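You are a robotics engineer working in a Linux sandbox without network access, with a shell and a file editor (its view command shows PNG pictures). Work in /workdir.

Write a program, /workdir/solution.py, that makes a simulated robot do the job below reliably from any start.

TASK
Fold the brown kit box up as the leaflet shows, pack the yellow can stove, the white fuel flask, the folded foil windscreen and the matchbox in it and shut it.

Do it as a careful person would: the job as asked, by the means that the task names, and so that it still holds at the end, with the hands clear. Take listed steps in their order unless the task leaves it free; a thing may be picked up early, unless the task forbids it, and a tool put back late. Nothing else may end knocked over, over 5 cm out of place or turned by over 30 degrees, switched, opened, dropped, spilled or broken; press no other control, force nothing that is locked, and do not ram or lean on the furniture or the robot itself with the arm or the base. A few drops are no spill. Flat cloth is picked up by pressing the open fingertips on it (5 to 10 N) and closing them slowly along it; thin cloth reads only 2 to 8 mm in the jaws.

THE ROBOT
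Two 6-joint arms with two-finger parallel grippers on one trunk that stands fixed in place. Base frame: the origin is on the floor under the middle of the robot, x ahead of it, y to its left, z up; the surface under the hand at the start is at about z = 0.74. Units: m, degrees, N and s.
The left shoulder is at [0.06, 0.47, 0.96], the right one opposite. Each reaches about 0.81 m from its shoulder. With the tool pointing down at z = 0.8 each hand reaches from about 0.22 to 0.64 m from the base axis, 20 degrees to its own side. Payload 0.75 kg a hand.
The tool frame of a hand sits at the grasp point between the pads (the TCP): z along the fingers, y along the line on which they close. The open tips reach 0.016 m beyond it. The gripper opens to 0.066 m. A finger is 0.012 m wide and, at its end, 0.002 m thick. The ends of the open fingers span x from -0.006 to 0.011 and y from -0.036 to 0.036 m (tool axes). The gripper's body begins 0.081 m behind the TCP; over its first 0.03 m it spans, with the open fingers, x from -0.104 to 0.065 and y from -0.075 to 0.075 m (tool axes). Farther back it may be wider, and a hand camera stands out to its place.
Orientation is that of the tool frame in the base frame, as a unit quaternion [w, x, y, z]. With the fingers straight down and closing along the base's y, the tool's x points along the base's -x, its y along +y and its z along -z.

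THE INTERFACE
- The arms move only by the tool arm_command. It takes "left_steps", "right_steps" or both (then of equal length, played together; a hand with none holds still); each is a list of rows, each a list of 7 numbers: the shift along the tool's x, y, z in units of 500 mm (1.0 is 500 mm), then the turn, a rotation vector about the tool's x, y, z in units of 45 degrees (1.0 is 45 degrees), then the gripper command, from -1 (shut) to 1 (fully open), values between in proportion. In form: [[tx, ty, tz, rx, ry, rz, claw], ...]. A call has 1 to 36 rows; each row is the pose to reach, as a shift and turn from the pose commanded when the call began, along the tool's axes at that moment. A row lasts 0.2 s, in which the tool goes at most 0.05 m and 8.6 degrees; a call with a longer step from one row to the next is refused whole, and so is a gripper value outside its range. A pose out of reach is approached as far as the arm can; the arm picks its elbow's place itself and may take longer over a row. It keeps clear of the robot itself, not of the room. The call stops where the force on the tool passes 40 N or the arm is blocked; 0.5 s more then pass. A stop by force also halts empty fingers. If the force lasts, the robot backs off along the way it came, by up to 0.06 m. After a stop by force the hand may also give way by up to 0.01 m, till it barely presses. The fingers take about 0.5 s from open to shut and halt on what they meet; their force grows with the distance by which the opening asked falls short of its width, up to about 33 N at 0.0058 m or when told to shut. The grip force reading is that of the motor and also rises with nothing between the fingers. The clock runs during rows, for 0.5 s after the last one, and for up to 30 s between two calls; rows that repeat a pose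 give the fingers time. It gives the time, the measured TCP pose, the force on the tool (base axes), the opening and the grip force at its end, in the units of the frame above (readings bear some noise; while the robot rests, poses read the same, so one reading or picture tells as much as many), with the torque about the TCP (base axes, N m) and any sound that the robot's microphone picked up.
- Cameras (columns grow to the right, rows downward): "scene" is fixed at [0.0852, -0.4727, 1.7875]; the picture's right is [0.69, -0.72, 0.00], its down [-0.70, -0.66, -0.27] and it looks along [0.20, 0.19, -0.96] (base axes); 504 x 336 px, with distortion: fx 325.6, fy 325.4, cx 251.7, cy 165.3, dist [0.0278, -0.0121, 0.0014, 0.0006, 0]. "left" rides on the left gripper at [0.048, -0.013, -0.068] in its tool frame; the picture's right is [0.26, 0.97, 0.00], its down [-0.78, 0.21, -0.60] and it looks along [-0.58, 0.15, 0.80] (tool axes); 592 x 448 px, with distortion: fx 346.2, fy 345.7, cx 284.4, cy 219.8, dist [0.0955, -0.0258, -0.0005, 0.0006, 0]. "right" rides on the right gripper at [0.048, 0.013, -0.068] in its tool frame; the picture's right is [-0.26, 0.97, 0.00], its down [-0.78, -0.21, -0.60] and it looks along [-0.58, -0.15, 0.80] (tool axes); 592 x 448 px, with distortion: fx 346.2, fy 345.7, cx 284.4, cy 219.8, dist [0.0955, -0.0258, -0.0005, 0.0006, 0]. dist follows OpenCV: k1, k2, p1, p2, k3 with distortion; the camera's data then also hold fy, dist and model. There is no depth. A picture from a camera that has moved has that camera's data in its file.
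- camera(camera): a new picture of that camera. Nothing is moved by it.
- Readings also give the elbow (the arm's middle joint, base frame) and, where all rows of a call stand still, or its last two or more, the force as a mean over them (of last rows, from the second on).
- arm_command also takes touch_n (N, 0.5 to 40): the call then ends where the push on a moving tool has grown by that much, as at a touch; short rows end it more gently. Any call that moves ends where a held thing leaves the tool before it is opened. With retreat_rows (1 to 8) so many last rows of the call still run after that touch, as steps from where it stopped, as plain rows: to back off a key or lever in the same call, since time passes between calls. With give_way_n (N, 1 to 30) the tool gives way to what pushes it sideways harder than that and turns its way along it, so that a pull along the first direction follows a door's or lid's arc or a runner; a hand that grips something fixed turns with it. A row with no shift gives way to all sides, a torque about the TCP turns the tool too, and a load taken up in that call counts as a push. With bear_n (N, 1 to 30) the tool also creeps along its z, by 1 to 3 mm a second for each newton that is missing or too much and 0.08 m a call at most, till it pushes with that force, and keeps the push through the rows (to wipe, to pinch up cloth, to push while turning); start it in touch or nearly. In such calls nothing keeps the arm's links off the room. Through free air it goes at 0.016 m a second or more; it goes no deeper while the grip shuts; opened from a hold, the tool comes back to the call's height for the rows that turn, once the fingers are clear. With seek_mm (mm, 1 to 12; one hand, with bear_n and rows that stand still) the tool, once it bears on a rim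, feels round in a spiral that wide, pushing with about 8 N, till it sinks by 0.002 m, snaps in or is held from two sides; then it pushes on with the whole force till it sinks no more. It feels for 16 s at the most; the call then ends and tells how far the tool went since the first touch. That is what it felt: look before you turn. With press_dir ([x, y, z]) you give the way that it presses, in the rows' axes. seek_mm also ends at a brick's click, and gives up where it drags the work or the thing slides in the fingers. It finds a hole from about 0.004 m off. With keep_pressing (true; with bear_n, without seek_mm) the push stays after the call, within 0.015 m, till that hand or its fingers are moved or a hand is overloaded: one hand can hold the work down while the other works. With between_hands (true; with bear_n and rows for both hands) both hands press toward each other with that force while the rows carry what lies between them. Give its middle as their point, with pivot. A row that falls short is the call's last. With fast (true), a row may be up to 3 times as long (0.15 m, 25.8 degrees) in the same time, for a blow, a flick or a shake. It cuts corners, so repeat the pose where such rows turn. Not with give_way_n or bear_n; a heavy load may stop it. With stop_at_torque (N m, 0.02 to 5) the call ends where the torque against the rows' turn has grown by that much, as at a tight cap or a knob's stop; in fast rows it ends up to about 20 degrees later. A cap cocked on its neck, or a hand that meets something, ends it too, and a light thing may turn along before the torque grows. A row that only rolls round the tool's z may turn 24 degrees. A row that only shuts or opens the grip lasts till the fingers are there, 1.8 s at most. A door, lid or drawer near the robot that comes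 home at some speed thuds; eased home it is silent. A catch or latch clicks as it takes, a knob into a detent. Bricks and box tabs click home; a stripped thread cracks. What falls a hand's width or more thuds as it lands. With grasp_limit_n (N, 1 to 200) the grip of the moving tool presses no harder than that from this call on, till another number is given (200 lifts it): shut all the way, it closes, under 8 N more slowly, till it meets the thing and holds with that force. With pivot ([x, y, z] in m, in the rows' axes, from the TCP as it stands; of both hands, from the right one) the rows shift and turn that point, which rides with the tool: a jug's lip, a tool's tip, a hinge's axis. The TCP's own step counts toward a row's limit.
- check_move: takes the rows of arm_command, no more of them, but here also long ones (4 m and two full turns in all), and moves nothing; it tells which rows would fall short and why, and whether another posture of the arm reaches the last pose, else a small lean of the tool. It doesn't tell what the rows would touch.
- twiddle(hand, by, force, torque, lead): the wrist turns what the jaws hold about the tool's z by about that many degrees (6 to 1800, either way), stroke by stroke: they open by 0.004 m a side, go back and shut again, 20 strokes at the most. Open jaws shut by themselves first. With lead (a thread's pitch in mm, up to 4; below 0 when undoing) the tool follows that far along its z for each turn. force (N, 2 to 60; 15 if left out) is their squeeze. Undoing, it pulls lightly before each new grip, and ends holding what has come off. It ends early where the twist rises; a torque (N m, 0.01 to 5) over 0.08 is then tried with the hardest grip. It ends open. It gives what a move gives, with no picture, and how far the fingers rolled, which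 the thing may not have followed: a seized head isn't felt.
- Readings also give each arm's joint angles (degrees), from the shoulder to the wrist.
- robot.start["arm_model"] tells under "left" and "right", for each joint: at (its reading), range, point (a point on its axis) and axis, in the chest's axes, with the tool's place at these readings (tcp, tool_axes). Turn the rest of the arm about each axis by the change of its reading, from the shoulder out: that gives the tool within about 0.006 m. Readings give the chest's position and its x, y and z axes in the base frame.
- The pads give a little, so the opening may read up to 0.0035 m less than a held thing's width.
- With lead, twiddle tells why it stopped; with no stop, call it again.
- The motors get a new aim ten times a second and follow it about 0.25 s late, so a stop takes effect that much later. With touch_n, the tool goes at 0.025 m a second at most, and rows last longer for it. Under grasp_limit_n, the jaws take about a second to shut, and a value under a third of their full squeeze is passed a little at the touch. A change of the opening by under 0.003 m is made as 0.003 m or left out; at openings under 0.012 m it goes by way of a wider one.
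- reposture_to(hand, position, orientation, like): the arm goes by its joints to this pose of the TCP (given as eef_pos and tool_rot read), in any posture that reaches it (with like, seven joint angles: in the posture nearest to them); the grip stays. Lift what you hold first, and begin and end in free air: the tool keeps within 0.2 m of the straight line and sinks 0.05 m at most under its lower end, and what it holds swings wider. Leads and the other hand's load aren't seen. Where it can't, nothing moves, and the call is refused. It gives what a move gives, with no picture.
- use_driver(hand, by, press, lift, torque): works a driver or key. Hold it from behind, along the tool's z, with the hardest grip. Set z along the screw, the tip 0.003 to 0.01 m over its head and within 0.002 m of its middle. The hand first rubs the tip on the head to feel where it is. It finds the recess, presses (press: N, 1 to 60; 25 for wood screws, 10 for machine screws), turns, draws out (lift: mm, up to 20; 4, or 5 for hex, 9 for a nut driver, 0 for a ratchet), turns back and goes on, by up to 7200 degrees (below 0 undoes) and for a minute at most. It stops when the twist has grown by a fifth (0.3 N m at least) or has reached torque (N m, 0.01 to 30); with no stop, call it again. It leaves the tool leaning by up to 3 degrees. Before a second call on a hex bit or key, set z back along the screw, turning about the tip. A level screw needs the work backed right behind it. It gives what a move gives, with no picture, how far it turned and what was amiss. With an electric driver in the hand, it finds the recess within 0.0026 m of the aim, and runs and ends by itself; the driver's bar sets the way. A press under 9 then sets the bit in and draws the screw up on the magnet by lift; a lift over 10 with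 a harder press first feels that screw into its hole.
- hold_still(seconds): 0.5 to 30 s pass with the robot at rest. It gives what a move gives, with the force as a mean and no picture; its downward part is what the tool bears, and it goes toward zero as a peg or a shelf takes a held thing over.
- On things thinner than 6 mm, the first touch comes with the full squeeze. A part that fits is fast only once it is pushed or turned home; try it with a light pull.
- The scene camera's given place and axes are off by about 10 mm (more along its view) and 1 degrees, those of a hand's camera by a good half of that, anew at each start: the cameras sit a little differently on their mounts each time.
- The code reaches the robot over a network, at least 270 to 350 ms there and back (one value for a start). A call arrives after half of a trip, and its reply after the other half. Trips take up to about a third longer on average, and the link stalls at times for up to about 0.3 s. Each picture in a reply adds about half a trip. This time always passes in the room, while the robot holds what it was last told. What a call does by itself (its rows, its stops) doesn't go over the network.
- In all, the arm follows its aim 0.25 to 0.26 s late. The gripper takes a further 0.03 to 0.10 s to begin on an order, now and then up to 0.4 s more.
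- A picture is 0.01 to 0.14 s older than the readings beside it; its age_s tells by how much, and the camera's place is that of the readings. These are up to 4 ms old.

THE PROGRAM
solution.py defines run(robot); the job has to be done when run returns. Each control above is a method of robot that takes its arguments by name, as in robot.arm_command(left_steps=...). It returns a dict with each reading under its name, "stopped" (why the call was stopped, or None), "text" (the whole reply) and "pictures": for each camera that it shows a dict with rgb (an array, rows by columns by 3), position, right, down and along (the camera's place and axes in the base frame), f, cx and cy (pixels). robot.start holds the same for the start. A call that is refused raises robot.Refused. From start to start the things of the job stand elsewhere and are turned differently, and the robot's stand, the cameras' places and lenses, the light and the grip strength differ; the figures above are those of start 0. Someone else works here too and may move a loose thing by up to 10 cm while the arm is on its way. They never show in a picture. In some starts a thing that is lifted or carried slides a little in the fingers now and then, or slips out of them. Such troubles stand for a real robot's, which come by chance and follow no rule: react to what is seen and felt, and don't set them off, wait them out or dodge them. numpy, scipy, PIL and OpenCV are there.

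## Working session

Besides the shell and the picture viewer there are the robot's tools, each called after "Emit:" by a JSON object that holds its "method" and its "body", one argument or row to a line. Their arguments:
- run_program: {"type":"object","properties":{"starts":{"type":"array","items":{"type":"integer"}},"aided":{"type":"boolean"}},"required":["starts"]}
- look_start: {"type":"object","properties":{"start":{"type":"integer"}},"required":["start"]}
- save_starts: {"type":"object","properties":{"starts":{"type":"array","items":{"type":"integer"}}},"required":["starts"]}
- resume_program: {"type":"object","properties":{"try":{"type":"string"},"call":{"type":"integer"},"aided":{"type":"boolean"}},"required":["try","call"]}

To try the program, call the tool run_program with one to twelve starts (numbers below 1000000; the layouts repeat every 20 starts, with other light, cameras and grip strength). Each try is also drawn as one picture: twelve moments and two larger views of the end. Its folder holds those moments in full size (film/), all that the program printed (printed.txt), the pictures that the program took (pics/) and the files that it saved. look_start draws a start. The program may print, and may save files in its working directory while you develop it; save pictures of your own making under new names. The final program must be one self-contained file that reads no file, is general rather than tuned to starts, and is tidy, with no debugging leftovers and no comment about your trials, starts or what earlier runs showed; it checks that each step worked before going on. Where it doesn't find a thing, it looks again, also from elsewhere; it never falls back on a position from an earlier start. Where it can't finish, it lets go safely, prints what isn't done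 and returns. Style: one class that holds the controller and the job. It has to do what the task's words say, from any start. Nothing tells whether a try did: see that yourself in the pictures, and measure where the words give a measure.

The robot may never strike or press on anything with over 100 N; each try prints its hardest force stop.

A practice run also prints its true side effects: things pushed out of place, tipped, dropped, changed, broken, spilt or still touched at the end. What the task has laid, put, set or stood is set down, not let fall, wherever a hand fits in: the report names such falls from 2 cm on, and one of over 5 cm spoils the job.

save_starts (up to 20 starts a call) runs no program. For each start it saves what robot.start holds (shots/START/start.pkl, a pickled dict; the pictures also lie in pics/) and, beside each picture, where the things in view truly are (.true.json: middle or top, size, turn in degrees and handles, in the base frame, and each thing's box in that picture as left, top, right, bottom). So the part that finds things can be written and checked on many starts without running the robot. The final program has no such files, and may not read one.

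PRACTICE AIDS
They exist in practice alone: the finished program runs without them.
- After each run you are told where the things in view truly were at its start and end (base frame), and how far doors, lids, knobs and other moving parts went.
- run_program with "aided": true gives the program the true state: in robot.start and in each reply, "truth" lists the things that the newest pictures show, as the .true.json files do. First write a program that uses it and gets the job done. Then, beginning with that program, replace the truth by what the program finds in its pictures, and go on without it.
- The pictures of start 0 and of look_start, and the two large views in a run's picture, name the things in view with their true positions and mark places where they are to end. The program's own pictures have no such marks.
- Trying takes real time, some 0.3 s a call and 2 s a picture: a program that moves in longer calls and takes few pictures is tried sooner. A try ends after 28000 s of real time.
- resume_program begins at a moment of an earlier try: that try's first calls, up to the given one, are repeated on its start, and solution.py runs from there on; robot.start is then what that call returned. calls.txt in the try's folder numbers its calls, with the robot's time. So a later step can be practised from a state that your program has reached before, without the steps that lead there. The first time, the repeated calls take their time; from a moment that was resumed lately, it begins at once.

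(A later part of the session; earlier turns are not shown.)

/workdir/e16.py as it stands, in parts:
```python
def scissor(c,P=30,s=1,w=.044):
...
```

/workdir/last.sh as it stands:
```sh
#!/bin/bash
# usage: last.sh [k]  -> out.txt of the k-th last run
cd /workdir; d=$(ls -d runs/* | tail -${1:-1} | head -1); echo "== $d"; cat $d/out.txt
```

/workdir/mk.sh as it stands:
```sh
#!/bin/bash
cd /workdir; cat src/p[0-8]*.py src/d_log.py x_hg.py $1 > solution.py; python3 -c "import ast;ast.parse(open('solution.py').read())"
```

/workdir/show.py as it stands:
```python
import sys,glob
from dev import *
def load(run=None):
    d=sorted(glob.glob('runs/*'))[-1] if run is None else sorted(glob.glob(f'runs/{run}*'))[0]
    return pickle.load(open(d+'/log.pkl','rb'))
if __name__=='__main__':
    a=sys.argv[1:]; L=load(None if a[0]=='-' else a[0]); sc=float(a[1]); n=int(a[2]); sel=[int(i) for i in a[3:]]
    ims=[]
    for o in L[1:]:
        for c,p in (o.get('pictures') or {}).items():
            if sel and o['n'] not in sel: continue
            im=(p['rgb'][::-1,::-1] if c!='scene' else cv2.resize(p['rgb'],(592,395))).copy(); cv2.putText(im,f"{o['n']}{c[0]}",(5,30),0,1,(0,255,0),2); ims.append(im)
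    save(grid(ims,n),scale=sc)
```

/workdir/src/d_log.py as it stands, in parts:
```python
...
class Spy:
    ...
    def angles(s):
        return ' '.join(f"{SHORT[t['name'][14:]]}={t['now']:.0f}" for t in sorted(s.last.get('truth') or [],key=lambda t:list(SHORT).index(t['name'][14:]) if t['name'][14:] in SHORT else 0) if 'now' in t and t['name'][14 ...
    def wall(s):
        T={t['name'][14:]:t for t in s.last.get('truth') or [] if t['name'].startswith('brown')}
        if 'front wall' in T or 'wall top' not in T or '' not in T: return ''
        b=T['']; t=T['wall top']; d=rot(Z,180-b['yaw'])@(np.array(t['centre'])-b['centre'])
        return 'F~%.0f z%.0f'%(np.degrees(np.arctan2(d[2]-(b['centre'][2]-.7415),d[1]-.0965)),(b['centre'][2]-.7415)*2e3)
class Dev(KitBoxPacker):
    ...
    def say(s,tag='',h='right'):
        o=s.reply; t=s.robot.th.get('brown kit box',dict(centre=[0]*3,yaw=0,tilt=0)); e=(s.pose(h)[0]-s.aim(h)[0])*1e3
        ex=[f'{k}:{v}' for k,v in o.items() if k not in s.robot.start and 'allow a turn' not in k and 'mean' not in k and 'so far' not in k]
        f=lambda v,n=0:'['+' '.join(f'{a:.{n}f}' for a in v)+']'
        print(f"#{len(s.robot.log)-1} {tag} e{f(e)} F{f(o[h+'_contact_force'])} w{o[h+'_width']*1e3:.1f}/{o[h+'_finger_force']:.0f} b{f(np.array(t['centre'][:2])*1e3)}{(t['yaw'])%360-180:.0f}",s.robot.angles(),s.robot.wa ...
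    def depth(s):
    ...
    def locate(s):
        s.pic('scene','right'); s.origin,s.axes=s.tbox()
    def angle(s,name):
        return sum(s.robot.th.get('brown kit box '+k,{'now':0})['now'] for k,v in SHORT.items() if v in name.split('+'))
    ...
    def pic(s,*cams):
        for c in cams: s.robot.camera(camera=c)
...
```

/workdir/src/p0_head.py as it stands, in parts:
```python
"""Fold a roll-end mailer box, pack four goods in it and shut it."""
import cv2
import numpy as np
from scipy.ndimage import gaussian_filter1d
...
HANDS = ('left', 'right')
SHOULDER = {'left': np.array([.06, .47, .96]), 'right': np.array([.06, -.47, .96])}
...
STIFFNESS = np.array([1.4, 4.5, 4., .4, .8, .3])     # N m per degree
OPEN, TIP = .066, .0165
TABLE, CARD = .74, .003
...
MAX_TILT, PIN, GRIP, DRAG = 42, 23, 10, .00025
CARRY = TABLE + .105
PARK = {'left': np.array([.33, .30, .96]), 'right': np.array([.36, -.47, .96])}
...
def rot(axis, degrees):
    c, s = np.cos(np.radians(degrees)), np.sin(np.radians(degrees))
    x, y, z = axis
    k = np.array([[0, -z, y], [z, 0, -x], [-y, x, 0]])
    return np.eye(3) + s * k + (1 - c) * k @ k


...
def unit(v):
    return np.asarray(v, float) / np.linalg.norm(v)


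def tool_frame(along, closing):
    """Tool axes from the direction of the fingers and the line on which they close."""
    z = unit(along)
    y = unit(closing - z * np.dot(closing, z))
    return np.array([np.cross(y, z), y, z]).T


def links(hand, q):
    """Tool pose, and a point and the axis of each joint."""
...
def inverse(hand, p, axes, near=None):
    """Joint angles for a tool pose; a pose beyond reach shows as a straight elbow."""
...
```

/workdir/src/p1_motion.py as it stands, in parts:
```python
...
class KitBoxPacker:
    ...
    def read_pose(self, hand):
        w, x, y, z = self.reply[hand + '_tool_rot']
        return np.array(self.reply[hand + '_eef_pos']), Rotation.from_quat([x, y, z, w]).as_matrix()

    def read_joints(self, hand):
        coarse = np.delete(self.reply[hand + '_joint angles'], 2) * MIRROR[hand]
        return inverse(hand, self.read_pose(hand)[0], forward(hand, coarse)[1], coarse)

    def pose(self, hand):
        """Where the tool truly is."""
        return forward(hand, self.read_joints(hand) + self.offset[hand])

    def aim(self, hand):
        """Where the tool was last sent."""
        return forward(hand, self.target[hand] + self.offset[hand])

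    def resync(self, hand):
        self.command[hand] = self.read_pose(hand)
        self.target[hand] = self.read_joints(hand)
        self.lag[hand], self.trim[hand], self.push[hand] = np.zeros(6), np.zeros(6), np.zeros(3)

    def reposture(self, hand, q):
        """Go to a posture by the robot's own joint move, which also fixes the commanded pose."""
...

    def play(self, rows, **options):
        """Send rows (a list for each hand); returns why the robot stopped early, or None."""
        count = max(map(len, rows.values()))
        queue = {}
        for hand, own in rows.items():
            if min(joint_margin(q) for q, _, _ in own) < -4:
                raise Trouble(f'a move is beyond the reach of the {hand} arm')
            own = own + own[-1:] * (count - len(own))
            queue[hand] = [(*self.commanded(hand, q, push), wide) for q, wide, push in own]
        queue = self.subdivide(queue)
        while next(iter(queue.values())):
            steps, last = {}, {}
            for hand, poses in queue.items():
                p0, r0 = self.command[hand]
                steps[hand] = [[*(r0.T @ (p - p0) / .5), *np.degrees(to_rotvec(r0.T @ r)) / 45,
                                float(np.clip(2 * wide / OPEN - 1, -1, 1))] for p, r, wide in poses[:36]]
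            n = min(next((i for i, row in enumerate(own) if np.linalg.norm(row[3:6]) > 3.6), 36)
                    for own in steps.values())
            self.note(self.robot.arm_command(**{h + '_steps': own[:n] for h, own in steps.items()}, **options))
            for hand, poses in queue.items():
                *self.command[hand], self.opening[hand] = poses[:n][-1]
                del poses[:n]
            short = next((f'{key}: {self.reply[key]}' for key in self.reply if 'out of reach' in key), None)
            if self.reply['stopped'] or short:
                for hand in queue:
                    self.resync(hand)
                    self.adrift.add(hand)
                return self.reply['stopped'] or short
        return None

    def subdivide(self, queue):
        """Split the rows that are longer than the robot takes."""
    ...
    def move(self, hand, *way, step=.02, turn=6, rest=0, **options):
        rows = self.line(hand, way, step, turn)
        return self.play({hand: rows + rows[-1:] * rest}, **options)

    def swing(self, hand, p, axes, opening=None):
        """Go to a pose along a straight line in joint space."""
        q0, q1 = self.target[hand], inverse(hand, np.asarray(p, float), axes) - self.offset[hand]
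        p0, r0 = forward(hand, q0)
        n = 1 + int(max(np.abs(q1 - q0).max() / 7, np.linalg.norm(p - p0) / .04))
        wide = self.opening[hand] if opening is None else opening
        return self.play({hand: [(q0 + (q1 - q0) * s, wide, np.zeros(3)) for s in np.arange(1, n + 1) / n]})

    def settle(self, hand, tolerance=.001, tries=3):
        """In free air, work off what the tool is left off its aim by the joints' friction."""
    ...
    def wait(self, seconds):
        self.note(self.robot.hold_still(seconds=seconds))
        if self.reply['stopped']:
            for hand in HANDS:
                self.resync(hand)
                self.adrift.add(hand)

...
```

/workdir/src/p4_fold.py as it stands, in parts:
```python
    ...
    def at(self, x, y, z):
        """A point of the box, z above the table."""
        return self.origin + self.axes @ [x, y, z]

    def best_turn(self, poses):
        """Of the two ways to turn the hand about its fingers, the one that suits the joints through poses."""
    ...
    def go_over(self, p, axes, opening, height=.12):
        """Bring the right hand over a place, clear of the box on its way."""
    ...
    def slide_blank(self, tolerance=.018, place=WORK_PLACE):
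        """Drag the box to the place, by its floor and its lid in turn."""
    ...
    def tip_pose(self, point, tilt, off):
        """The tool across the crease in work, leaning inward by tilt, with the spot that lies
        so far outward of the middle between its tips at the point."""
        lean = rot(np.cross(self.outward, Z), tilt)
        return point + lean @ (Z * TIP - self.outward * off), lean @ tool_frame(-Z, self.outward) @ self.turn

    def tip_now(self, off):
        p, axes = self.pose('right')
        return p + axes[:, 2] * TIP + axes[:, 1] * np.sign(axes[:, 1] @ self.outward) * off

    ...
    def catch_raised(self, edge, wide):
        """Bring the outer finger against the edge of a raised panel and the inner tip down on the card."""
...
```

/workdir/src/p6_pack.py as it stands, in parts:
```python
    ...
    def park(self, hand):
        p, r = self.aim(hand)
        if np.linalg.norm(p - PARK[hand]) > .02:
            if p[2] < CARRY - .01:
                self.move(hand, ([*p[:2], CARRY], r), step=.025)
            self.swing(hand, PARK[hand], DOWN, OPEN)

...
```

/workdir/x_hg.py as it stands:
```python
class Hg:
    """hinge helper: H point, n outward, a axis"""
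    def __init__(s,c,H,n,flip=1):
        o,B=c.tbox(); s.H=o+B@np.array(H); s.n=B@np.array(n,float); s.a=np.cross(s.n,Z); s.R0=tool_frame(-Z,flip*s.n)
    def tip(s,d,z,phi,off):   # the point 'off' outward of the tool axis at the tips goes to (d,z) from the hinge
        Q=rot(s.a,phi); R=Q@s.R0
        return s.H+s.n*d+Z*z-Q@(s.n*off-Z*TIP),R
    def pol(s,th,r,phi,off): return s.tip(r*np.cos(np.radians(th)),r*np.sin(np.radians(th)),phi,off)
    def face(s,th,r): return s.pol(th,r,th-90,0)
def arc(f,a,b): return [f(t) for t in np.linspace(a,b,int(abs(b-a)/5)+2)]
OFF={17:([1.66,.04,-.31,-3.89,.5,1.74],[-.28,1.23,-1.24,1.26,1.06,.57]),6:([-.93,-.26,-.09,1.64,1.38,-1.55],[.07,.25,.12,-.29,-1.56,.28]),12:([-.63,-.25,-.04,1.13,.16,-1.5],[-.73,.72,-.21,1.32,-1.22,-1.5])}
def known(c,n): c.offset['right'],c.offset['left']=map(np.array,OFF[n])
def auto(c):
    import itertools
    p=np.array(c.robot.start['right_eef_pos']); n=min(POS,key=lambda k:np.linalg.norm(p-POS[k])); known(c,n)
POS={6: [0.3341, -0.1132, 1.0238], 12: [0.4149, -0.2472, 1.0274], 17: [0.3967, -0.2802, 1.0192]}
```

```bash
cd /workdir
cat > src/p5_front.py <<'E'

    # ------------------------------------------------------------------ the rolled front wall
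    def stand_front(self):
        """Pin the floor and push the front wall upright."""
        self.outward = self.axes[:, 1]
        start = self.angle('F')
        reach = .0595 * np.cos(np.radians(start)) + CARD / 2 * np.sin(np.radians(start))
        inside = min(OPEN - .001 - reach, .038)
        edge = self.at(FORK, .0965 + reach, 0)
        self.turn = np.eye(3)
        self.turn = self.best_turn([self.tip_pose(edge, t, 0) for t in range(-20, 36, 5)])
        self.go_over(*self.tip_pose(edge + self.outward * .007, 0, (reach + inside) / 2), reach + inside)
        self.catch_raised(edge, reach + inside)

        def row(tilt):
            a, t = np.radians([np.interp(tilt, [0, 30], [start, 94]), tilt])
            wide = min(inside * np.cos(t) + .0595 * np.cos(a - t) + CARD / 2 * (1 - np.sin(t)), OPEN)
            return *self.tip_pose(self.pin + Z * .0025 * np.sin(t), tilt, .0005 - wide / 2), wide - .004, -Z * 18

        self.move('right', *[row(t) for t in range(0, 31, 2)], turn=3, rest=2, grasp_limit_n=8)
        self.pic('scene', 'right'); self.say('stood')

    def thumb_pose(self, up, y=.0945):
        """The left hand's shut fingers laid slantwise across the top of the front wall."""
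        point = self.at(-.062, y, .0595 + up)
        home = unit((SHOULDER['left'] - point) * [1, 1, 0])
        r = tool_frame(-rot(np.cross(Z, home), 52) @ Z, np.cross(home, Z))
        r = r @ rot(Z, 180) if r[2, 0] > 0 else r
        return point - r @ [.0105, 0, TIP - .015], r

    def fork(self, tilt, depth, wide):
        """The right hand's outer finger against the upright front wall, its tip that far below the top."""
        t = np.radians(max(tilt, 0))
        return *self.tip_pose(self.at(FORK, .097 + depth * np.sin(t), .061 - depth * np.cos(t)), tilt, wide / 2), wide

    def roll_front(self):
        """The left hand bears on the upright front wall while the right one folds the inner wall down;
        returns whether both tabs clicked."""
        clicks = self.clicks
        self.swing('left', *self.thumb_pose(.09), 0)
        self.stand_front()
        self.move('left', self.thumb_pose(.03))
        self.settle('left')
        self.move('left', self.thumb_pose(0), step=.006, rest=1)
        self.pic('scene', 'left'); self.say('thumb on', 'left')
        self.move('left', (None, None, None, -Z * 10), rest=1)
        self.pic('scene', 'left'); self.say('thumb 10', 'left')
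        wide = self.reply['right_width']
        depth = (self.at(FORK, .097, .061) - self.tip_now(wide / 2)) @ -self.pose('right')[1][:, 2]
        self.move('right', (*self.fork(28, depth - .002, wide), np.zeros(3)),
                  *[self.fork(t, depth - .002, w) for t, w in zip(np.linspace(26, 14, 7), np.linspace(wide, OPEN, 7))], rest=1)
        self.pic('scene', 'right'); self.say(f'unpinned {depth*1e3:.0f}')
        self.move('right', *[self.fork(t, np.interp(t, [-20, 14], [.014, depth - .002]), OPEN) for t in np.linspace(10, -20, 8)],
                  *[self.fork(-20, .014, w) for w in np.linspace(OPEN, .046, 6)], rest=1)
        self.pic('scene', 'right'); self.say('over')

        def swept(dip):
            a, tilt = np.radians(dip), np.interp(dip, [0, 45], [-20, 0])
            across = .041 * np.cos(a) + np.interp(dip, [30, 90], [.002, .006])
            return self.fork(tilt, .041 * np.sin(a) - across * np.tan(np.radians(tilt)), across / np.cos(np.radians(tilt)))

        for part in np.array_split(np.arange(0, 91, 5), 3):
            self.move('right', *map(swept, part), step=.008, rest=1, grasp_limit_n=12)
            self.pic('scene', 'right'); self.say(f'swept {part[-1]}')
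        self.move('right', (None, None, 0), rest=3)
        self.say('squeezed'); self.say('', 'left')
        for force in (16, 21, 26, 30, 34, 38):
            stopped = self.move('left', (*self.thumb_pose(-.004, .0895), None, -Z * force), rest=2)
            self.pic('right'); self.say(f'thumb {force}', 'left')
            if stopped or self.clicks - clicks >= 2:
                break
        self.wait(8)
        self.pic('scene', 'left'); self.say('held', 'left')
        self.move('left', (None, None, None, np.zeros(3)), self.thumb_pose(.09))
        self.move('right', (None, None, .03), rest=2)
        self.move('right', (self.aim('right')[0] + Z * .09,))
        self.park('left')
        self.pic('scene', 'right'); self.say('latched?')
        return self.clicks - clicks >= 2
E
sed -i 's/^CARRY = TABLE + .105/CARRY = TABLE + .105\nFORK = .045                                          # where along the front wall the right hand works/' src/p0_head.py
python3 - <<'E'
s=open('src/d_log.py').read()
s=s.replace("""{(t['yaw'])%360-180:.0f}",s.robot.angles()""","""{(t['yaw'])%360-180:.0f}"+(f" TILT{t['tilt']:.0f}" if t.get('tilt',0)>1.5 else ''),s.robot.angles()""")
open('src/d_log.py','w').write(s)
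E
cat > e26.py <<'E'
def job(c):
    known(c,12); c.tips=lambda t:None
    for h in HANDS: c.reposture(h,c.read_joints(h))
    c.locate(); c.roll_front()
E
./mk.sh e26.py; python3 -c "
import pickle
L=pickle.load(open('runs/089_start12/log.pkl','rb'))
for o in L[::-1]:
    if o.get('truth'):
        for t in o['truth'][:4]: print(t)
        break
"
```

```text
{'name': 'brown kit box', 'centre': [0.382, -0.288, 0.741], 'size': [0.193, 0.193, 0.003], 'yaw': 177.0, 'tilt': 0, 'foot_top_z': [0.74, 0.743]}
{'name': 'brown kit box inside', 'top': [0.382, -0.29, 0.743], 'size': [0.166, 0.156], 'yaw': 177.0}
{'name': 'white fuel flask', 'centre': [0.501, 0.06, 0.761], 'size': [0.086, 0.046, 0.024], 'yaw': -105.0, 'tilt': 0, 'foot_top_z': [0.749, 0.773]}
{'name': 'folded foil windscreen', 'centre': [0.419, 0.083, 0.758], 'size': [0.095, 0.04, 0.018], 'yaw': -105.0, 'tilt': 0, 'foot_top_z': [0.749, 0.767]}
```

Emit:
{"method": "resume_program", "body": {
  "try": "089_start12",
  "call": 530,
  "aided": true
}}

```text
start 12: the program ran to its end; ended at 1203 s after 64 calls; force stops 0; side effects: none; picture: runs/090_start12/film.png
truly, at the start (base frame, m): brown kit box middle [0.474, -0.259, 0.741], turned 157.0 degrees; yellow can stove middle [0.599, 0.075, 0.772], turned -105.0 degrees; brown kit box inside top [0.473, -0.261, 0.743], turned 157.0 degrees; white fuel flask middle [0.501, 0.06, 0.761], turned -105.0 degrees; folded foil windscreen middle [0.419, 0.083, 0.758], turned -105.0 degrees; matchbox middle [0.576, -0.007, 0.757], turned -15.0 degrees; brown kit box right side middle [0.36, -0.212, 0.741], turned to 0.0 degrees (shut 90.0, open 0.0); brown kit box back wall middle [0.426, -0.373, 0.741], turned to -0.0 degrees (shut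 90.0, open 0.0); brown kit box right back ear middle [0.313, -0.325, 0.741], turned to 0.0 degrees (shut 90.0, open 0.0); brown kit box front wall middle [0.521, -0.146, 0.741], turned to -0.0 degrees (shut 90.0, open 0.0); brown kit box right front ear middle [0.408, -0.099, 0.741], turned to -0.0 degrees (shut 90.0, open 0.0); kit goods board middle [0.506, 0.059, 0.75], turned -105.0 degrees; brown kit box wall top middle [0.533, -0.118, 0.741], turned to -0.0 degrees (shut 90.0, open 0.0); brown kit box left side middle [0.587, -0.307, 0.741], turned to 0.0 degrees (shut 90.0, open 0.0); brown kit box inner wall middle [0.544, -0.091, 0.741], turned to -0.0 degrees (shut 90.0, open 0.0); brown kit box left back ear middle [0.539, -0.42, 0.741], turned to 0.0 degrees (shut 90.0, open 0.0)
truly, at the end (base frame, m): brown kit box middle [0.394, -0.287, 0.742], turned 180.0 degrees; brown kit box inside top [0.394, -0.288, 0.743], turned 180.0 degrees; white fuel flask middle [0.501, 0.06, 0.761], turned -105.0 degrees; folded foil windscreen middle [0.419, 0.083, 0.758], turned -105.0 degrees; matchbox middle [0.576, -0.007, 0.757], turned -15.0 degrees; brown kit box inner wall middle [0.395, -0.183, 0.795], turned to 82.5 degrees (shut 90.0, open 0.0); brown kit box wall top middle [0.395, -0.157, 0.787], turned to 35.1 degrees (shut 90.0, open 0.0); brown kit box left front ear middle [0.464, -0.192, 0.769], turned to 85.5 degrees (shut 90.0, open 0.0); brown kit box front wall middle [0.395, -0.174, 0.763], turned to 52.1 degrees (shut 90.0, open 0.0); brown kit box left side middle [0.492, -0.288, 0.768], turned to 87.6 degrees (shut 90.0, open 0.0); brown kit box right front ear middle [0.327, -0.191, 0.769], turned to 86.1 degrees (shut 90.0, open 0.0);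 brown kit box right side middle [0.297, -0.286, 0.768], turned to 88.3 degrees (shut 90.0, open 0.0); brown kit box left back ear middle [0.462, -0.386, 0.769], turned to 80.2 degrees (shut 90.0, open 0.0); brown kit box right back ear middle [0.322, -0.393, 0.769], turned to 62.6 degrees (shut 90.0, open 0.0); brown kit box back wall middle [0.393, -0.41, 0.742], turned to -0.0 degrees (shut 90.0, open 0.0); kit goods board middle [0.506, 0.059, 0.75], turned -105.0 degrees
truly, parts that move: brown kit box right side turns from 90 (shut) to 0 (open) degrees: 0 at the start, 0 to 88.4 on the way, 88.3 at the end; brown kit box back wall turns from 90 (shut) to 0 (open) degrees: -0 at the start, -2 to -0 on the way, -0 at the end; brown kit box right back ear turns from 90 (shut) to 0 (open) degrees: 0 at the start, 0 to 62.6 on the way, 62.6 at the end; brown kit box front wall turns from 90 (shut) to 0 (open) degrees: -0 at the start, -0 to 90.7 on the way, 52.1 at the end; brown kit box right front ear turns from 90 (shut) to 0 (open) degrees: -0 at the start, -0 to 91.5 on the way, 86.1 at the end; brown kit box wall top turns from 90 (shut) to 0 (open) degrees: -0 at the start, -0 to 70.8 on the way, 35.1 at the end; brown kit box left side turns from 90 (shut) to 0 (open) degrees: 0 at the start, 0 to 88.4 on the way, 87.6 at the end; brown kit box inner wall turns from 90 (shut) to 0 (open) degrees: -0 at the start, -0 to 125.1 on the way, 82.5 at the end
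```

```bash
cd /workdir && ./last.sh
```

```text
== runs/090_start12
#17 stood e[-0 1 -1] F[1 2 20] w44.7/0 b[394 -297]0 F=91 I=93 SR=79 SL=82 eRF=91 eRB=63 eLB=80   
#24 thumb on e[3 -3 19] F[-6 15 4] w0.0/19 b[394 -297]0    
#27 thumb 10 e[-2 1 5] F[2 -5 6] w0.0/19 b[394 -297]0 T=2 I=97   
#30 unpinned 37 e[3 1 -2] F[-1 -1 -5] w65.7/0 b[395 -296]1 F=88 I=100 eRF=89   
#33 over e[3 2 -0] F[-4 -5 2] w47.7/0 b[395 -296]1 I=102 SR=80   
#36 swept 30 e[2 3 1] F[8 6 0] w37.8/1 b[395 -294]1 F=90 T=4 I=120 SR=84 SL=84   
#39 swept 60 e[5 1 8] F[-10 -9 16] w30.3/11 b[398 -290]1 T=22 SR=85 SL=85   
#42 swept 90 e[7 -0 6] F[-6 -6 8] w20.4/11 b[398 -287]1 T=37 I=125 SR=87 SL=87   
#43 squeezed e[6 3 4] F[-5 -5 4] w15.0/10 b[398 -287]0 T=44   
#43  e[-1 4 -3] F[2 0 4] w0.0/18 b[398 -287]0    
#45 thumb 16 e[-1 6 -1] F[-2 10 14] w0.0/19 b[398 -287]0 T=54 I=122   
#47 thumb 21 e[-1 6 -1] F[-4 7 18] w0.0/19 b[397 -287]0 T=59 I=120   
#49 thumb 26 e[-1 6 -2] F[-2 4 22] w0.0/19 b[397 -287]0 SR=88 SL=88   
#51 thumb 30 e[-1 7 -2] F[4 -8 25] w0.0/19 b[397 -287]0 T=61 I=119 B=-2   
#53 thumb 34 e[-1 7 -2] F[5 -13 30] w0.0/19 b[397 -287]0    
#55 thumb 38 e[-1 7 -2] F[2 -6 34] w0.0/18 b[396 -286]0 TILT2 T=64 I=116   
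#58 held e[-1 8 -3] F[3 -6 34] w0.0/19 b[395 -286]-1 TILT2 T=71 I=109   
#64 latched? e[2 3 -2] F[1 0 -4] w29.7/0 b[394 -287]0 F=52 T=35 I=82 eRF=86 eLF=86   
```

```bash
cd /workdir && python3 show.py - 0.6 3 15 22 23 26 29 41 54 56 57
```

```text
(no output)
```

View /workdir/v/a.png

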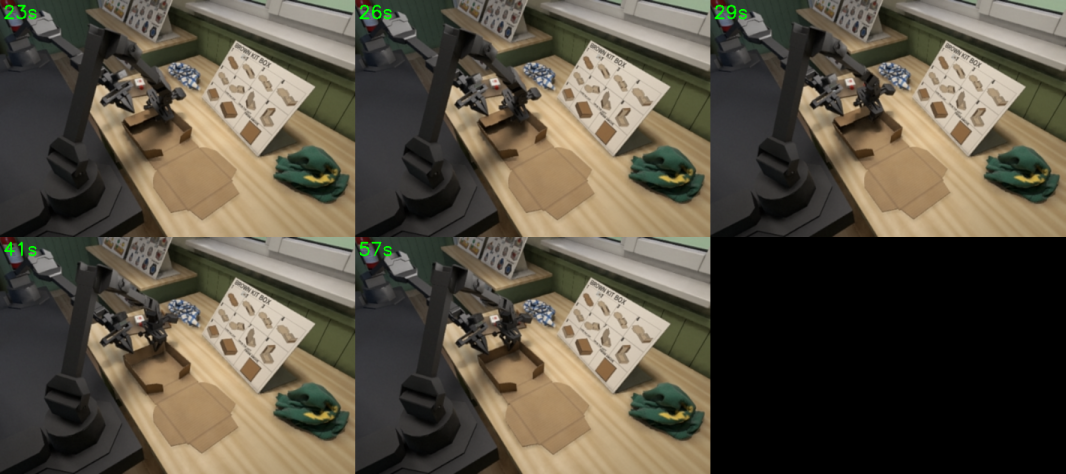

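```bash
cd /workdir && python3 show.py - 0.9 2 24 27 54 58
```

```text
(no output)
```

View /workdir/v/a.png

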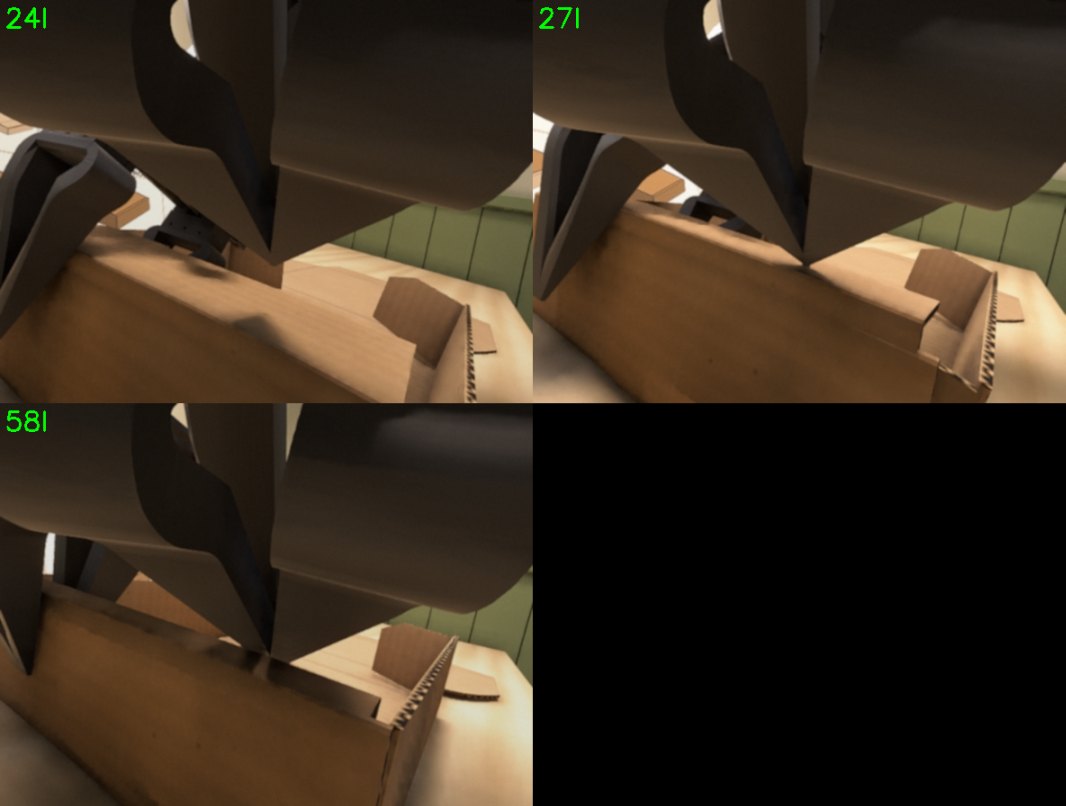

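```bash
cd /workdir && python3 - <<'E'
s=open('src/p5_front.py').read()
s=s.replace("r @ [.0105, 0, TIP - .015]","r @ [.0135, 0, TIP - .028]")
s=s.replace("self.move('left', (None, None, None, -Z * 10), rest=1)","self.move('left', (None, None, None, -Z * 12), rest=1)")
s=s.replace("""        self.say('squeezed'); self.say('', 'left')
        for force in (16, 21, 26, 30, 34, 38):
            stopped = self.move('left', (*self.thumb_pose(-.004, .0895), None, -Z * force), rest=2)
            self.pic('right'); self.say(f'thumb {force}', 'left')
""","""        self.say('squeezed'); self.say('', 'left')
        for force in (18, 24, 30, 34, 38):
            stopped = self.move('left', (*self.thumb_pose(-.004, .0895), None, -Z * force), rest=2)
            self.pic('right'); self.say(f'thumb {force}', 'left')
            if force == 30:
                self.move('right', (None, None, .012), rest=3, grasp_limit_n=5); self.pic('left'); self.say('eased')
""")
open('src/p5_front.py','w').write(s)
E
./mk.sh e26.py
```

```text
(no output)
```

Emit:
{"method": "resume_program", "body": {
  "try": "089_start12",
  "call": 530,
  "aided": true
}}

```text
start 12: the program ran to its end; ended at 1189 s after 58 calls; force stops 0; side effects: none; picture: runs/091_start12/film.png
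truly, at the start (base frame, m): brown kit box middle [0.474, -0.259, 0.741], turned 157.0 degrees; yellow can stove middle [0.599, 0.075, 0.772], turned -105.0 degrees; brown kit box inside top [0.473, -0.261, 0.743], turned 157.0 degrees; white fuel flask middle [0.501, 0.06, 0.761], turned -105.0 degrees; folded foil windscreen middle [0.419, 0.083, 0.758], turned -105.0 degrees; matchbox middle [0.576, -0.007, 0.757], turned -15.0 degrees; brown kit box right side middle [0.36, -0.212, 0.741], turned to 0.0 degrees (shut 90.0, open 0.0); brown kit box back wall middle [0.426, -0.373, 0.741], turned to -0.0 degrees (shut 90.0, open 0.0); brown kit box right back ear middle [0.313, -0.325, 0.741], turned to 0.0 degrees (shut 90.0, open 0.0); brown kit box front wall middle [0.521, -0.146, 0.741], turned to -0.0 degrees (shut 90.0, open 0.0); brown kit box right front ear middle [0.408, -0.099, 0.741], turned to -0.0 degrees (shut 90.0, open 0.0); kit goods board middle [0.506, 0.059, 0.75], turned -105.0 degrees; brown kit box wall top middle [0.533, -0.118, 0.741], turned to -0.0 degrees (shut 90.0, open 0.0); brown kit box left side middle [0.587, -0.307, 0.741], turned to 0.0 degrees (shut 90.0, open 0.0); brown kit box inner wall middle [0.544, -0.091, 0.741], turned to -0.0 degrees (shut 90.0, open 0.0); brown kit box left back ear middle [0.539, -0.42, 0.741], turned to 0.0 degrees (shut 90.0, open 0.0)
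truly, at the end (base frame, m): brown kit box middle [0.387, -0.281, 0.742], turned 178.0 degrees; brown kit box inside top [0.387, -0.283, 0.743], turned 178.0 degrees; white fuel flask middle [0.501, 0.06, 0.761], turned -105.0 degrees; folded foil windscreen middle [0.419, 0.083, 0.758], turned -105.0 degrees; matchbox middle [0.576, -0.007, 0.757], turned -15.0 degrees; brown kit box left front ear middle [0.459, -0.187, 0.77], turned to 82.4 degrees (shut 90.0, open 0.0); brown kit box inner wall middle [0.392, -0.133, 0.78], turned to 91.4 degrees (shut 90.0, open 0.0); brown kit box front wall middle [0.391, -0.159, 0.747], turned to 12.8 degrees (shut 90.0, open 0.0); brown kit box wall top middle [0.392, -0.13, 0.754], turned to 1.1 degrees (shut 90.0, open 0.0); brown kit box left side middle [0.485, -0.285, 0.768], turned to 86.4 degrees (shut 90.0, open 0.0); brown kit box right front ear middle [0.316, -0.171, 0.771], turned to 61.6 degrees (shut 90.0, open 0.0); brown kit box right side middle [0.287, -0.277, 0.768], turned to 82.0 degrees (shut 90.0, open 0.0); brown kit box left back ear middle [0.452, -0.382, 0.77], turned to 80.2 degrees (shut 90.0, open 0.0); brown kit box right back ear middle [0.308, -0.385, 0.771], turned to 62.6 degrees (shut 90.0, open 0.0); brown kit box back wall middle [0.382, -0.404, 0.742], turned to -0.1 degrees (shut 90.0, open 0.0); kit goods board middle [0.506, 0.059, 0.75], turned -105.0 degrees
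truly, parts that move: brown kit box right side turns from 90 (shut) to 0 (open) degrees: 0 at the start, 0 to 92.1 on the way, 82 at the end; brown kit box back wall turns from 90 (shut) to 0 (open) degrees: -0 at the start, -2.6 to -0 on the way, -0.1 at the end; brown kit box right back ear turns from 90 (shut) to 0 (open) degrees: 0 at the start, 0 to 62.6 on the way, 62.6 at the end; brown kit box front wall turns from 90 (shut) to 0 (open) degrees: -0 at the start, -0 to 49.2 on the way, 12.8 at the end; brown kit box right front ear turns from 90 (shut) to 0 (open) degrees: -0 at the start, -0 to 78.3 on the way, 61.6 at the end; brown kit box wall top turns from 90 (shut) to 0 (open) degrees: -0 at the start, -0 to 2.9 on the way, 1.1 at the end; brown kit box left side turns from 90 (shut) to 0 (open) degrees: 0 at the start, 0 to 90.2 on the way, 86.4 at the end; brown kit box inner wall turns from 90 (shut) to 0 (open) degrees: -0 at the start, -0 to 121.2 on the way, 91.4 at the end
```

```bash
cd /workdir && ./last.sh
```

```text
== runs/091_start12
#18 stood e[0 0 0] F[-8 -5 1] w62.7/0 b[394 -288]1 F=49 I=93 SR=80 SL=83 eRF=78 eLF=82 eRB=63 eLB=80    right hand out of reach, approached as far as the arm can:row 3 (row 3: the arm would meet the other arm; short by 0.006 m and 0.0 degrees)
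#25 thumb on e[1 -0 6] F[-8 16 5] w0.0/19 b[394 -288]1 F=44 I=108 eRF=77   
#28 thumb 10 e[2 1 2] F[-4 7 15] w0.0/19 b[394 -288]1 F=40 T=2 I=111   
#31 unpinned -19 e[7 3 4] F[-4 -3 -1] w65.7/0 b[394 -288]1 I=112 SR=82   
#34 over e[7 11 17] F[-7 -4 14] w45.9/0 b[393 -287]1 F=20 I=121 SR=88   
#37 swept 30 e[2 14 12] F[1 7 6] w36.6/0 b[393 -286]1 TILT4 F=16 I=107 SL=90 B=-2   
#40 swept 60 e[6 6 5] F[-8 -6 2] w24.6/0 b[393 -286]1 TILT7 I=105 eLF=94   
#43 swept 90 e[7 6 5] F[-5 -3 2] w11.7/1 b[393 -286]1 TILT7 SL=87   
#44 squeezed e[7 6 5] F[-4 -5 1] w2.1/14 b[387 -283]-2 F=9 I=109 SR=89 eRF=72 eLF=92   
#44  e[3 10 -20] F[1 -2 7] w0.0/19 b[387 -283]-2    
#46 thumb 18 e[6 14 -20] F[1 2 16] w0.0/19 b[387 -283]-2 I=94 SR=92   
#48 thumb 24 e[0 0 0] F[6 -12 15] w0.0/19 b[387 -283]-2     left hand out of reach, approached as far as the arm can:row 2 (row 2: joint 2 at its end (1 is at the shoulder); short by 0.011 m and 1.0 degrees)
#51 held e[-0 1 -0] F[4 -6 17] w0.0/19 b[387 -282]-2    
#58 latched? e[5 6 3] F[1 0 -4] w30.3/0 b[387 -281]-2 F=13 I=91 SR=82 eRF=62 eLF=82   
```

```bash
cd /workdir && python3 - <<'E'
s=open('src/p5_front.py').read()
s=s.replace("""        self.swing('left', *self.thumb_pose(.09), 0)
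        self.stand_front()
""","""        p, r = self.thumb_pose(.03)
        self.swing('left', p - r[:, 2] * .1, r, 0)
        self.stand_front()
""")
s=s.replace("self.move('left', (None, None, None, np.zeros(3)), self.thumb_pose(.09))","self.move('left', (None, None, None, np.zeros(3)), (p, r), (p - r[:, 2] * .1, r))")
open('src/p5_front.py','w').write(s)
E
sed -i 's/^FORK = .045 /FORK = .055 /' src/p0_head.py; ./mk.sh e26.py
```

```text
(no output)
```

Emit:
{"method": "resume_program", "body": {
  "try": "089_start12",
  "call": 530,
  "aided": true
}}

```text
start 12: the program ran to its end; ended at 1198 s after 61 calls; force stops 0; side effects: none; picture: runs/092_start12/film.png
truly, at the start (base frame, m): brown kit box middle [0.474, -0.259, 0.741], turned 157.0 degrees; yellow can stove middle [0.599, 0.075, 0.772], turned -105.0 degrees; brown kit box inside top [0.473, -0.261, 0.743], turned 157.0 degrees; white fuel flask middle [0.501, 0.06, 0.761], turned -105.0 degrees; folded foil windscreen middle [0.419, 0.083, 0.758], turned -105.0 degrees; matchbox middle [0.576, -0.007, 0.757], turned -15.0 degrees; brown kit box right side middle [0.36, -0.212, 0.741], turned to 0.0 degrees (shut 90.0, open 0.0); brown kit box back wall middle [0.426, -0.373, 0.741], turned to -0.0 degrees (shut 90.0, open 0.0); brown kit box right back ear middle [0.313, -0.325, 0.741], turned to 0.0 degrees (shut 90.0, open 0.0); brown kit box front wall middle [0.521, -0.146, 0.741], turned to -0.0 degrees (shut 90.0, open 0.0); brown kit box right front ear middle [0.408, -0.099, 0.741], turned to -0.0 degrees (shut 90.0, open 0.0); kit goods board middle [0.506, 0.059, 0.75], turned -105.0 degrees; brown kit box wall top middle [0.533, -0.118, 0.741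], turned to -0.0 degrees (shut 90.0, open 0.0); brown kit box left side middle [0.587, -0.307, 0.741], turned to 0.0 degrees (shut 90.0, open 0.0); brown kit box inner wall middle [0.544, -0.091, 0.741], turned to -0.0 degrees (shut 90.0, open 0.0); brown kit box left back ear middle [0.539, -0.42, 0.741], turned to 0.0 degrees (shut 90.0, open 0.0)
truly, at the end (base frame, m): brown kit box middle [0.384, -0.29, 0.742], turned 171.0 degrees; brown kit box inside top [0.384, -0.292, 0.743], turned 171.0 degrees; white fuel flask middle [0.501, 0.06, 0.761], turned -105.0 degrees; folded foil windscreen middle [0.419, 0.083, 0.758], turned -105.0 degrees; matchbox middle [0.576, -0.007, 0.757], turned -15.0 degrees; brown kit box inner wall middle [0.401, -0.187, 0.797], turned to 93.7 degrees (shut 90.0, open 0.0); brown kit box wall top middle [0.405, -0.163, 0.787], turned to 18.5 degrees (shut 90.0, open 0.0); brown kit box left front ear middle [0.467, -0.207, 0.769], turned to 85.6 degrees (shut 90.0, open 0.0); brown kit box front wall middle [0.402, -0.179, 0.763], turned to 53.2 degrees (shut 90.0, open 0.0); brown kit box left side middle [0.48, -0.306, 0.768], turned to 87.5 degrees (shut 90.0, open 0.0); brown kit box right front ear middle [0.332, -0.185, 0.769], turned to 86.3 degrees (shut 90.0, open 0.0); brown kit box right side middle [0.288, -0.274, 0.768], turned to 88.5 degrees (shut 90.0, open 0.0); brown kit box left back ear middle [0.436, -0.399, 0.769], turned to 80.0 degrees (shut 90.0, open 0.0); brown kit box right back ear middle [0.296, -0.384, 0.769], turned to 62.6 degrees (shut 90.0, open 0.0); brown kit box back wall middle [0.364, -0.412, 0.742], turned to 0.0 degrees (shut 90.0, open 0.0); kit goods board middle [0.506, 0.059, 0.75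], turned -105.0 degrees
truly, parts that move: brown kit box right side turns from 90 (shut) to 0 (open) degrees: 0 at the start, 0 to 88.7 on the way, 88.5 at the end; brown kit box back wall turns from 90 (shut) to 0 (open) degrees: -0 at the start, -2.5 to -0 on the way, 0 at the end; brown kit box right back ear turns from 90 (shut) to 0 (open) degrees: 0 at the start, 0 to 62.6 on the way, 62.6 at the end; brown kit box front wall turns from 90 (shut) to 0 (open) degrees: -0 at the start, -0 to 92.6 on the way, 53.2 at the end; brown kit box right front ear turns from 90 (shut) to 0 (open) degrees: -0 at the start, -0 to 103.4 on the way, 86.3 at the end; brown kit box wall top turns from 90 (shut) to 0 (open) degrees: -0 at the start, -0 to 37.3 on the way, 18.5 at the end; brown kit box left side turns from 90 (shut) to 0 (open) degrees: 0 at the start, 0 to 88.7 on the way, 87.5 at the end; brown kit box inner wall turns from 90 (shut) to 0 (open) degrees: -0 at the start, -0 to 132.9 on the way, 93.7 at the end
```

```bash
cd /workdir && ./last.sh
```

```text
== runs/092_start12
#16 stood e[-3 0 -1] F[4 3 23] w44.4/2 b[395 -295]1 F=92 T=2 I=90 SR=79 SL=82 eRF=101 eRB=63 eLB=80   
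#23 thumb on e[1 -3 9] F[-6 16 6] w0.0/19 b[395 -295]1 eRF=103   
#26 thumb 10 e[-4 -4 8] F[2 -2 15] w0.0/19 b[395 -295]1 T=4   
#29 unpinned 36 e[0 -1 -4] F[-1 -1 -4] w65.7/0 b[395 -295]0 F=91 I=97 SR=82 eRF=100   
#32 over e[-0 -1 -3] F[-9 -7 3] w48.0/0 b[394 -295]0 F=87 I=116 SR=84 SL=85 eRF=89   
#35 swept 30 e[0 0 0] F[5 3 0] w36.0/0 b[393 -294]-1 F=89 I=124   stopped in r stopped in row 8 (right hand):the held thing left the tool; the commanded pose is now the measured one
#38 swept 60 e[0 0 0] F[-1 -1 2] w26.1/9 b[400 -287]-1 F=90 T=10 I=132 SR=87 SL=87   stopped in r stopped in row 7 (right hand):the held thing left the tool; the commanded pose is now the measured one
#41 swept 90 e[7 -1 13] F[-7 -8 8] w22.2/11 b[402 -285]-1 T=18   
#42 squeezed e[8 0 12] F[-6 -6 8] w21.0/11 b[403 -284]-1 T=21 I=131   
#42  e[-8 -1 -3] F[-4 12 1] w0.0/19 b[403 -284]-1    
#44 thumb 18 e[-7 1 -4] F[-6 14 9] w0.0/19 b[403 -284]-1 T=24   
#46 thumb 24 e[-7 1 -5] F[0 -0 11] w0.0/19 b[403 -284]-1 T=27 I=130   
#48 thumb 30 e[-7 3 -5] F[6 -15 16] w0.0/18 b[402 -284]-1 TILT2 T=31 SR=88 SL=88 B=-2   
#50 eased e[8 5 12] F[1 0 1] w16.5/6 b[402 -284]-1 TILT2 T=35 I=127   
#52 thumb 34 e[0 0 0] F[-2 5 20] w0.0/19 b[402 -283]-1 TILT5 T=37    left hand out of reach, approached as far as the arm can:row 2 (row 2: joint 2 at its end (1 is at the shoulder); short by 0.007 m and 1.0 degrees)
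#55 held e[-0 0 -0] F[-1 5 21] w0.0/19 b[401 -282]-2 TILT3    
#61 latched? e[3 1 10] F[0 0 -4] w30.9/0 b[384 -290]-9 F=53 T=18 I=94 eRF=86 eLF=86   
```

```bash
cd /workdir
cat src/p0_head.py > /tmp/k.py; cat >> /tmp/k.py <<'E'
def thumb(bx,by,Xb,tilt,over,head=0):
    point=np.array([bx+Xb,by+.0915,.74+.057])
    home=rot(Z,head)@unit((SHOULDER['left']-point)*[1,1,0])
    r=tool_frame(-rot(np.cross(Z,home),tilt)@Z,np.cross(home,Z)); r=r@rot(Z,180) if r[2,0]>0 else r
    return point-r@[.0075+over*.21,0,TIP-over],r
for bx,by in((.395,-.295),(.395,-.285),(.37,-.285),(.37,-.275)):
  for tilt in (46,52,58,64,70):
    out=[]
    for Xb,over in((-.062,.012),(-.062,.025),(-.075,.018)):
        p,r=thumb(bx,by,Xb,tilt,over); q=inverse('left',p,r); _,ax,pts,ja=links('left',q)
        tq=(ja*np.cross(p+ax[:,2]*TIP-pts,-Z)).sum(1)/STIFFNESS
        out.append(f'q1={q[1]:.1f} q2={q[2]:.0f} Fmax={(69.5-.5-q[1])/tq[1]:.0f}')
    print(bx,by,tilt,' | '.join(out))
E
python3 /tmp/k.py
```

```text
0.395 -0.295 46 q1=65.8 q2=40 Fmax=20 | q1=71.7 q2=29 Fmax=-16 | q1=66.3 q2=40 Fmax=16
0.395 -0.295 52 q1=62.7 q2=49 Fmax=38 | q1=67.1 q2=42 Fmax=11 | q1=63.3 q2=49 Fmax=35
0.395 -0.295 58 q1=61.4 q2=56 Fmax=46 | q1=65.1 q2=49 Fmax=23 | q1=61.9 q2=55 Fmax=43
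0.395 -0.295 64 q1=61.1 q2=60 Fmax=48 | q1=64.5 q2=54 Fmax=27 | q1=61.6 q2=60 Fmax=45
0.395 -0.295 70 q1=61.8 q2=63 Fmax=44 | q1=64.8 q2=57 Fmax=25 | q1=62.2 q2=63 Fmax=41
0.395 -0.285 46 q1=62.7 q2=46 Fmax=39 | q1=67.3 q2=38 Fmax=10 | q1=63.1 q2=46 Fmax=36
0.395 -0.285 52 q1=60.3 q2=55 Fmax=53 | q1=64.2 q2=48 Fmax=29 | q1=60.8 q2=54 Fmax=50
0.395 -0.285 58 q1=59.3 q2=60 Fmax=60 | q1=62.7 q2=54 Fmax=38 | q1=59.7 q2=60 Fmax=57
0.395 -0.285 64 q1=59.3 q2=64 Fmax=60 | q1=62.3 q2=59 Fmax=40 | q1=59.7 q2=64 Fmax=57
0.395 -0.285 70 q1=60.1 q2=67 Fmax=55 | q1=62.8 q2=61 Fmax=37 | q1=60.4 q2=67 Fmax=53
0.37 -0.285 46 q1=60.0 q2=52 Fmax=56 | q1=64.1 q2=45 Fmax=30 | q1=60.6 q2=51 Fmax=52
0.37 -0.285 52 q1=58.1 q2=59 Fmax=67 | q1=61.7 q2=53 Fmax=45 | q1=58.7 q2=58 Fmax=64
0.37 -0.285 58 q1=57.4 q2=64 Fmax=72 | q1=60.6 q2=59 Fmax=52 | q1=57.9 q2=64 Fmax=69
0.37 -0.285 64 q1=57.5 q2=68 Fmax=71 | q1=60.4 q2=63 Fmax=52 | q1=58.0 q2=67 Fmax=68
0.37 -0.285 70 q1=58.5 q2=71 Fmax=65 | q1=61.1 q2=65 Fmax=48 | q1=58.9 q2=70 Fmax=63
0.37 -0.275 46 q1=57.7 q2=57 Fmax=71 | q1=61.3 q2=51 Fmax=48 | q1=58.2 q2=56 Fmax=68
0.37 -0.275 52 q1=56.1 q2=63 Fmax=81 | q1=59.4 q2=58 Fmax=59 | q1=56.6 q2=63 Fmax=78
0.37 -0.275 58 q1=55.6 q2=68 Fmax=85 | q1=58.6 q2=63 Fmax=65 | q1=56.1 q2=68 Fmax=81
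0.37 -0.275 64 q1=55.9 q2=72 Fmax=83 | q1=58.6 q2=67 Fmax=64 | q1=56.3 q2=71 Fmax=80
0.37 -0.275 70 q1=57.0 q2=74 Fmax=76 | q1=59.4 q2=69 Fmax=59 | q1=57.3 q2=73 Fmax=73
```

```bash
cd /workdir && python3 - <<'E'
s=open('src/p1_motion.py').read()
old=s[s.index("            for hand, poses in queue.items():\n                *self.command[hand], self.opening[hand]"):s.index("        return None\n\n    def subdivide")]
new='''            slipped = re.search(r'row (\\d+).*left the tool', self.reply['stopped'] or '') if not carrying else None
            n = int(slipped[1]) if slipped else n
            for hand, poses in queue.items():
                *self.command[hand], self.opening[hand] = poses[:n][-1]
                if slipped:
                    self.command[hand] = self.read_pose(hand)
                    self.adrift.add(hand)
                    poses.append(poses[-1])
                del poses[:n]
            short = next((f'{key}: {self.reply[key]}' for key in self.reply if 'out of reach' in key), None)
            if slipped:
                queue = self.subdivide(queue)
            elif self.reply['stopped'] or short:
                for hand in queue:
                    self.resync(hand)
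                    self.adrift.add(hand)
                return self.reply['stopped'] or short
'''
s=s.replace(old,new).replace("def play(self, rows, **options):","def play(self, rows, carrying=False, **options):")
s=s.replace('''"""Send rows (a list for each hand); returns why the robot stopped early, or None."""''','''"""Send rows (a list for each hand); returns why the robot stopped early, or None.
        Card that slips in the fingers is no reason to stop, unless something is being carried."""''')
open('src/p1_motion.py','w').write(s)
s=open('src/p0_head.py').read()
s=s.replace("import cv2\n","import re\n\nimport cv2\n",1)
open('src/p0_head.py','w').write(s)
s=open('src/p5_front.py').read()
s=s.replace("rot(np.cross(Z, home), 52)","rot(np.cross(Z, home), 56)").replace("r @ [.0135, 0, TIP - .028]","r @ [.012, 0, TIP - .022]")
s=s.replace("step=.008, rest=1, grasp_limit_n=12)","step=.008, rest=1, grasp_limit_n=20)")
s=s.replace("""            if force == 30:
                self.move('right', (None, None, .012), rest=3, grasp_limit_n=5); self.pic('left'); self.say('eased')
""","""            if force == 24:
                self.move('right', (None, None, .016), rest=2); self.pic('left'); self.say('opened')
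                self.move('right', (None, None, 0), rest=5, grasp_limit_n=2.5); self.pic('left'); self.say('eased')
""")
s=s.replace("self.say('held', 'left')","self.say('held', 'left'); self.say('')")
open('src/p5_front.py','w').write(s)
E
cat > e26.py <<'E'
def job(c):
    known(c,12); c.tips=lambda t:None
    for h in HANDS: c.reposture(h,c.read_joints(h))
    c.slide_blank(.01,np.array([.375,-.28,TABLE])); c.say('START'); c.roll_front()
E
./mk.sh e26.py
```

```text
(no output)
```

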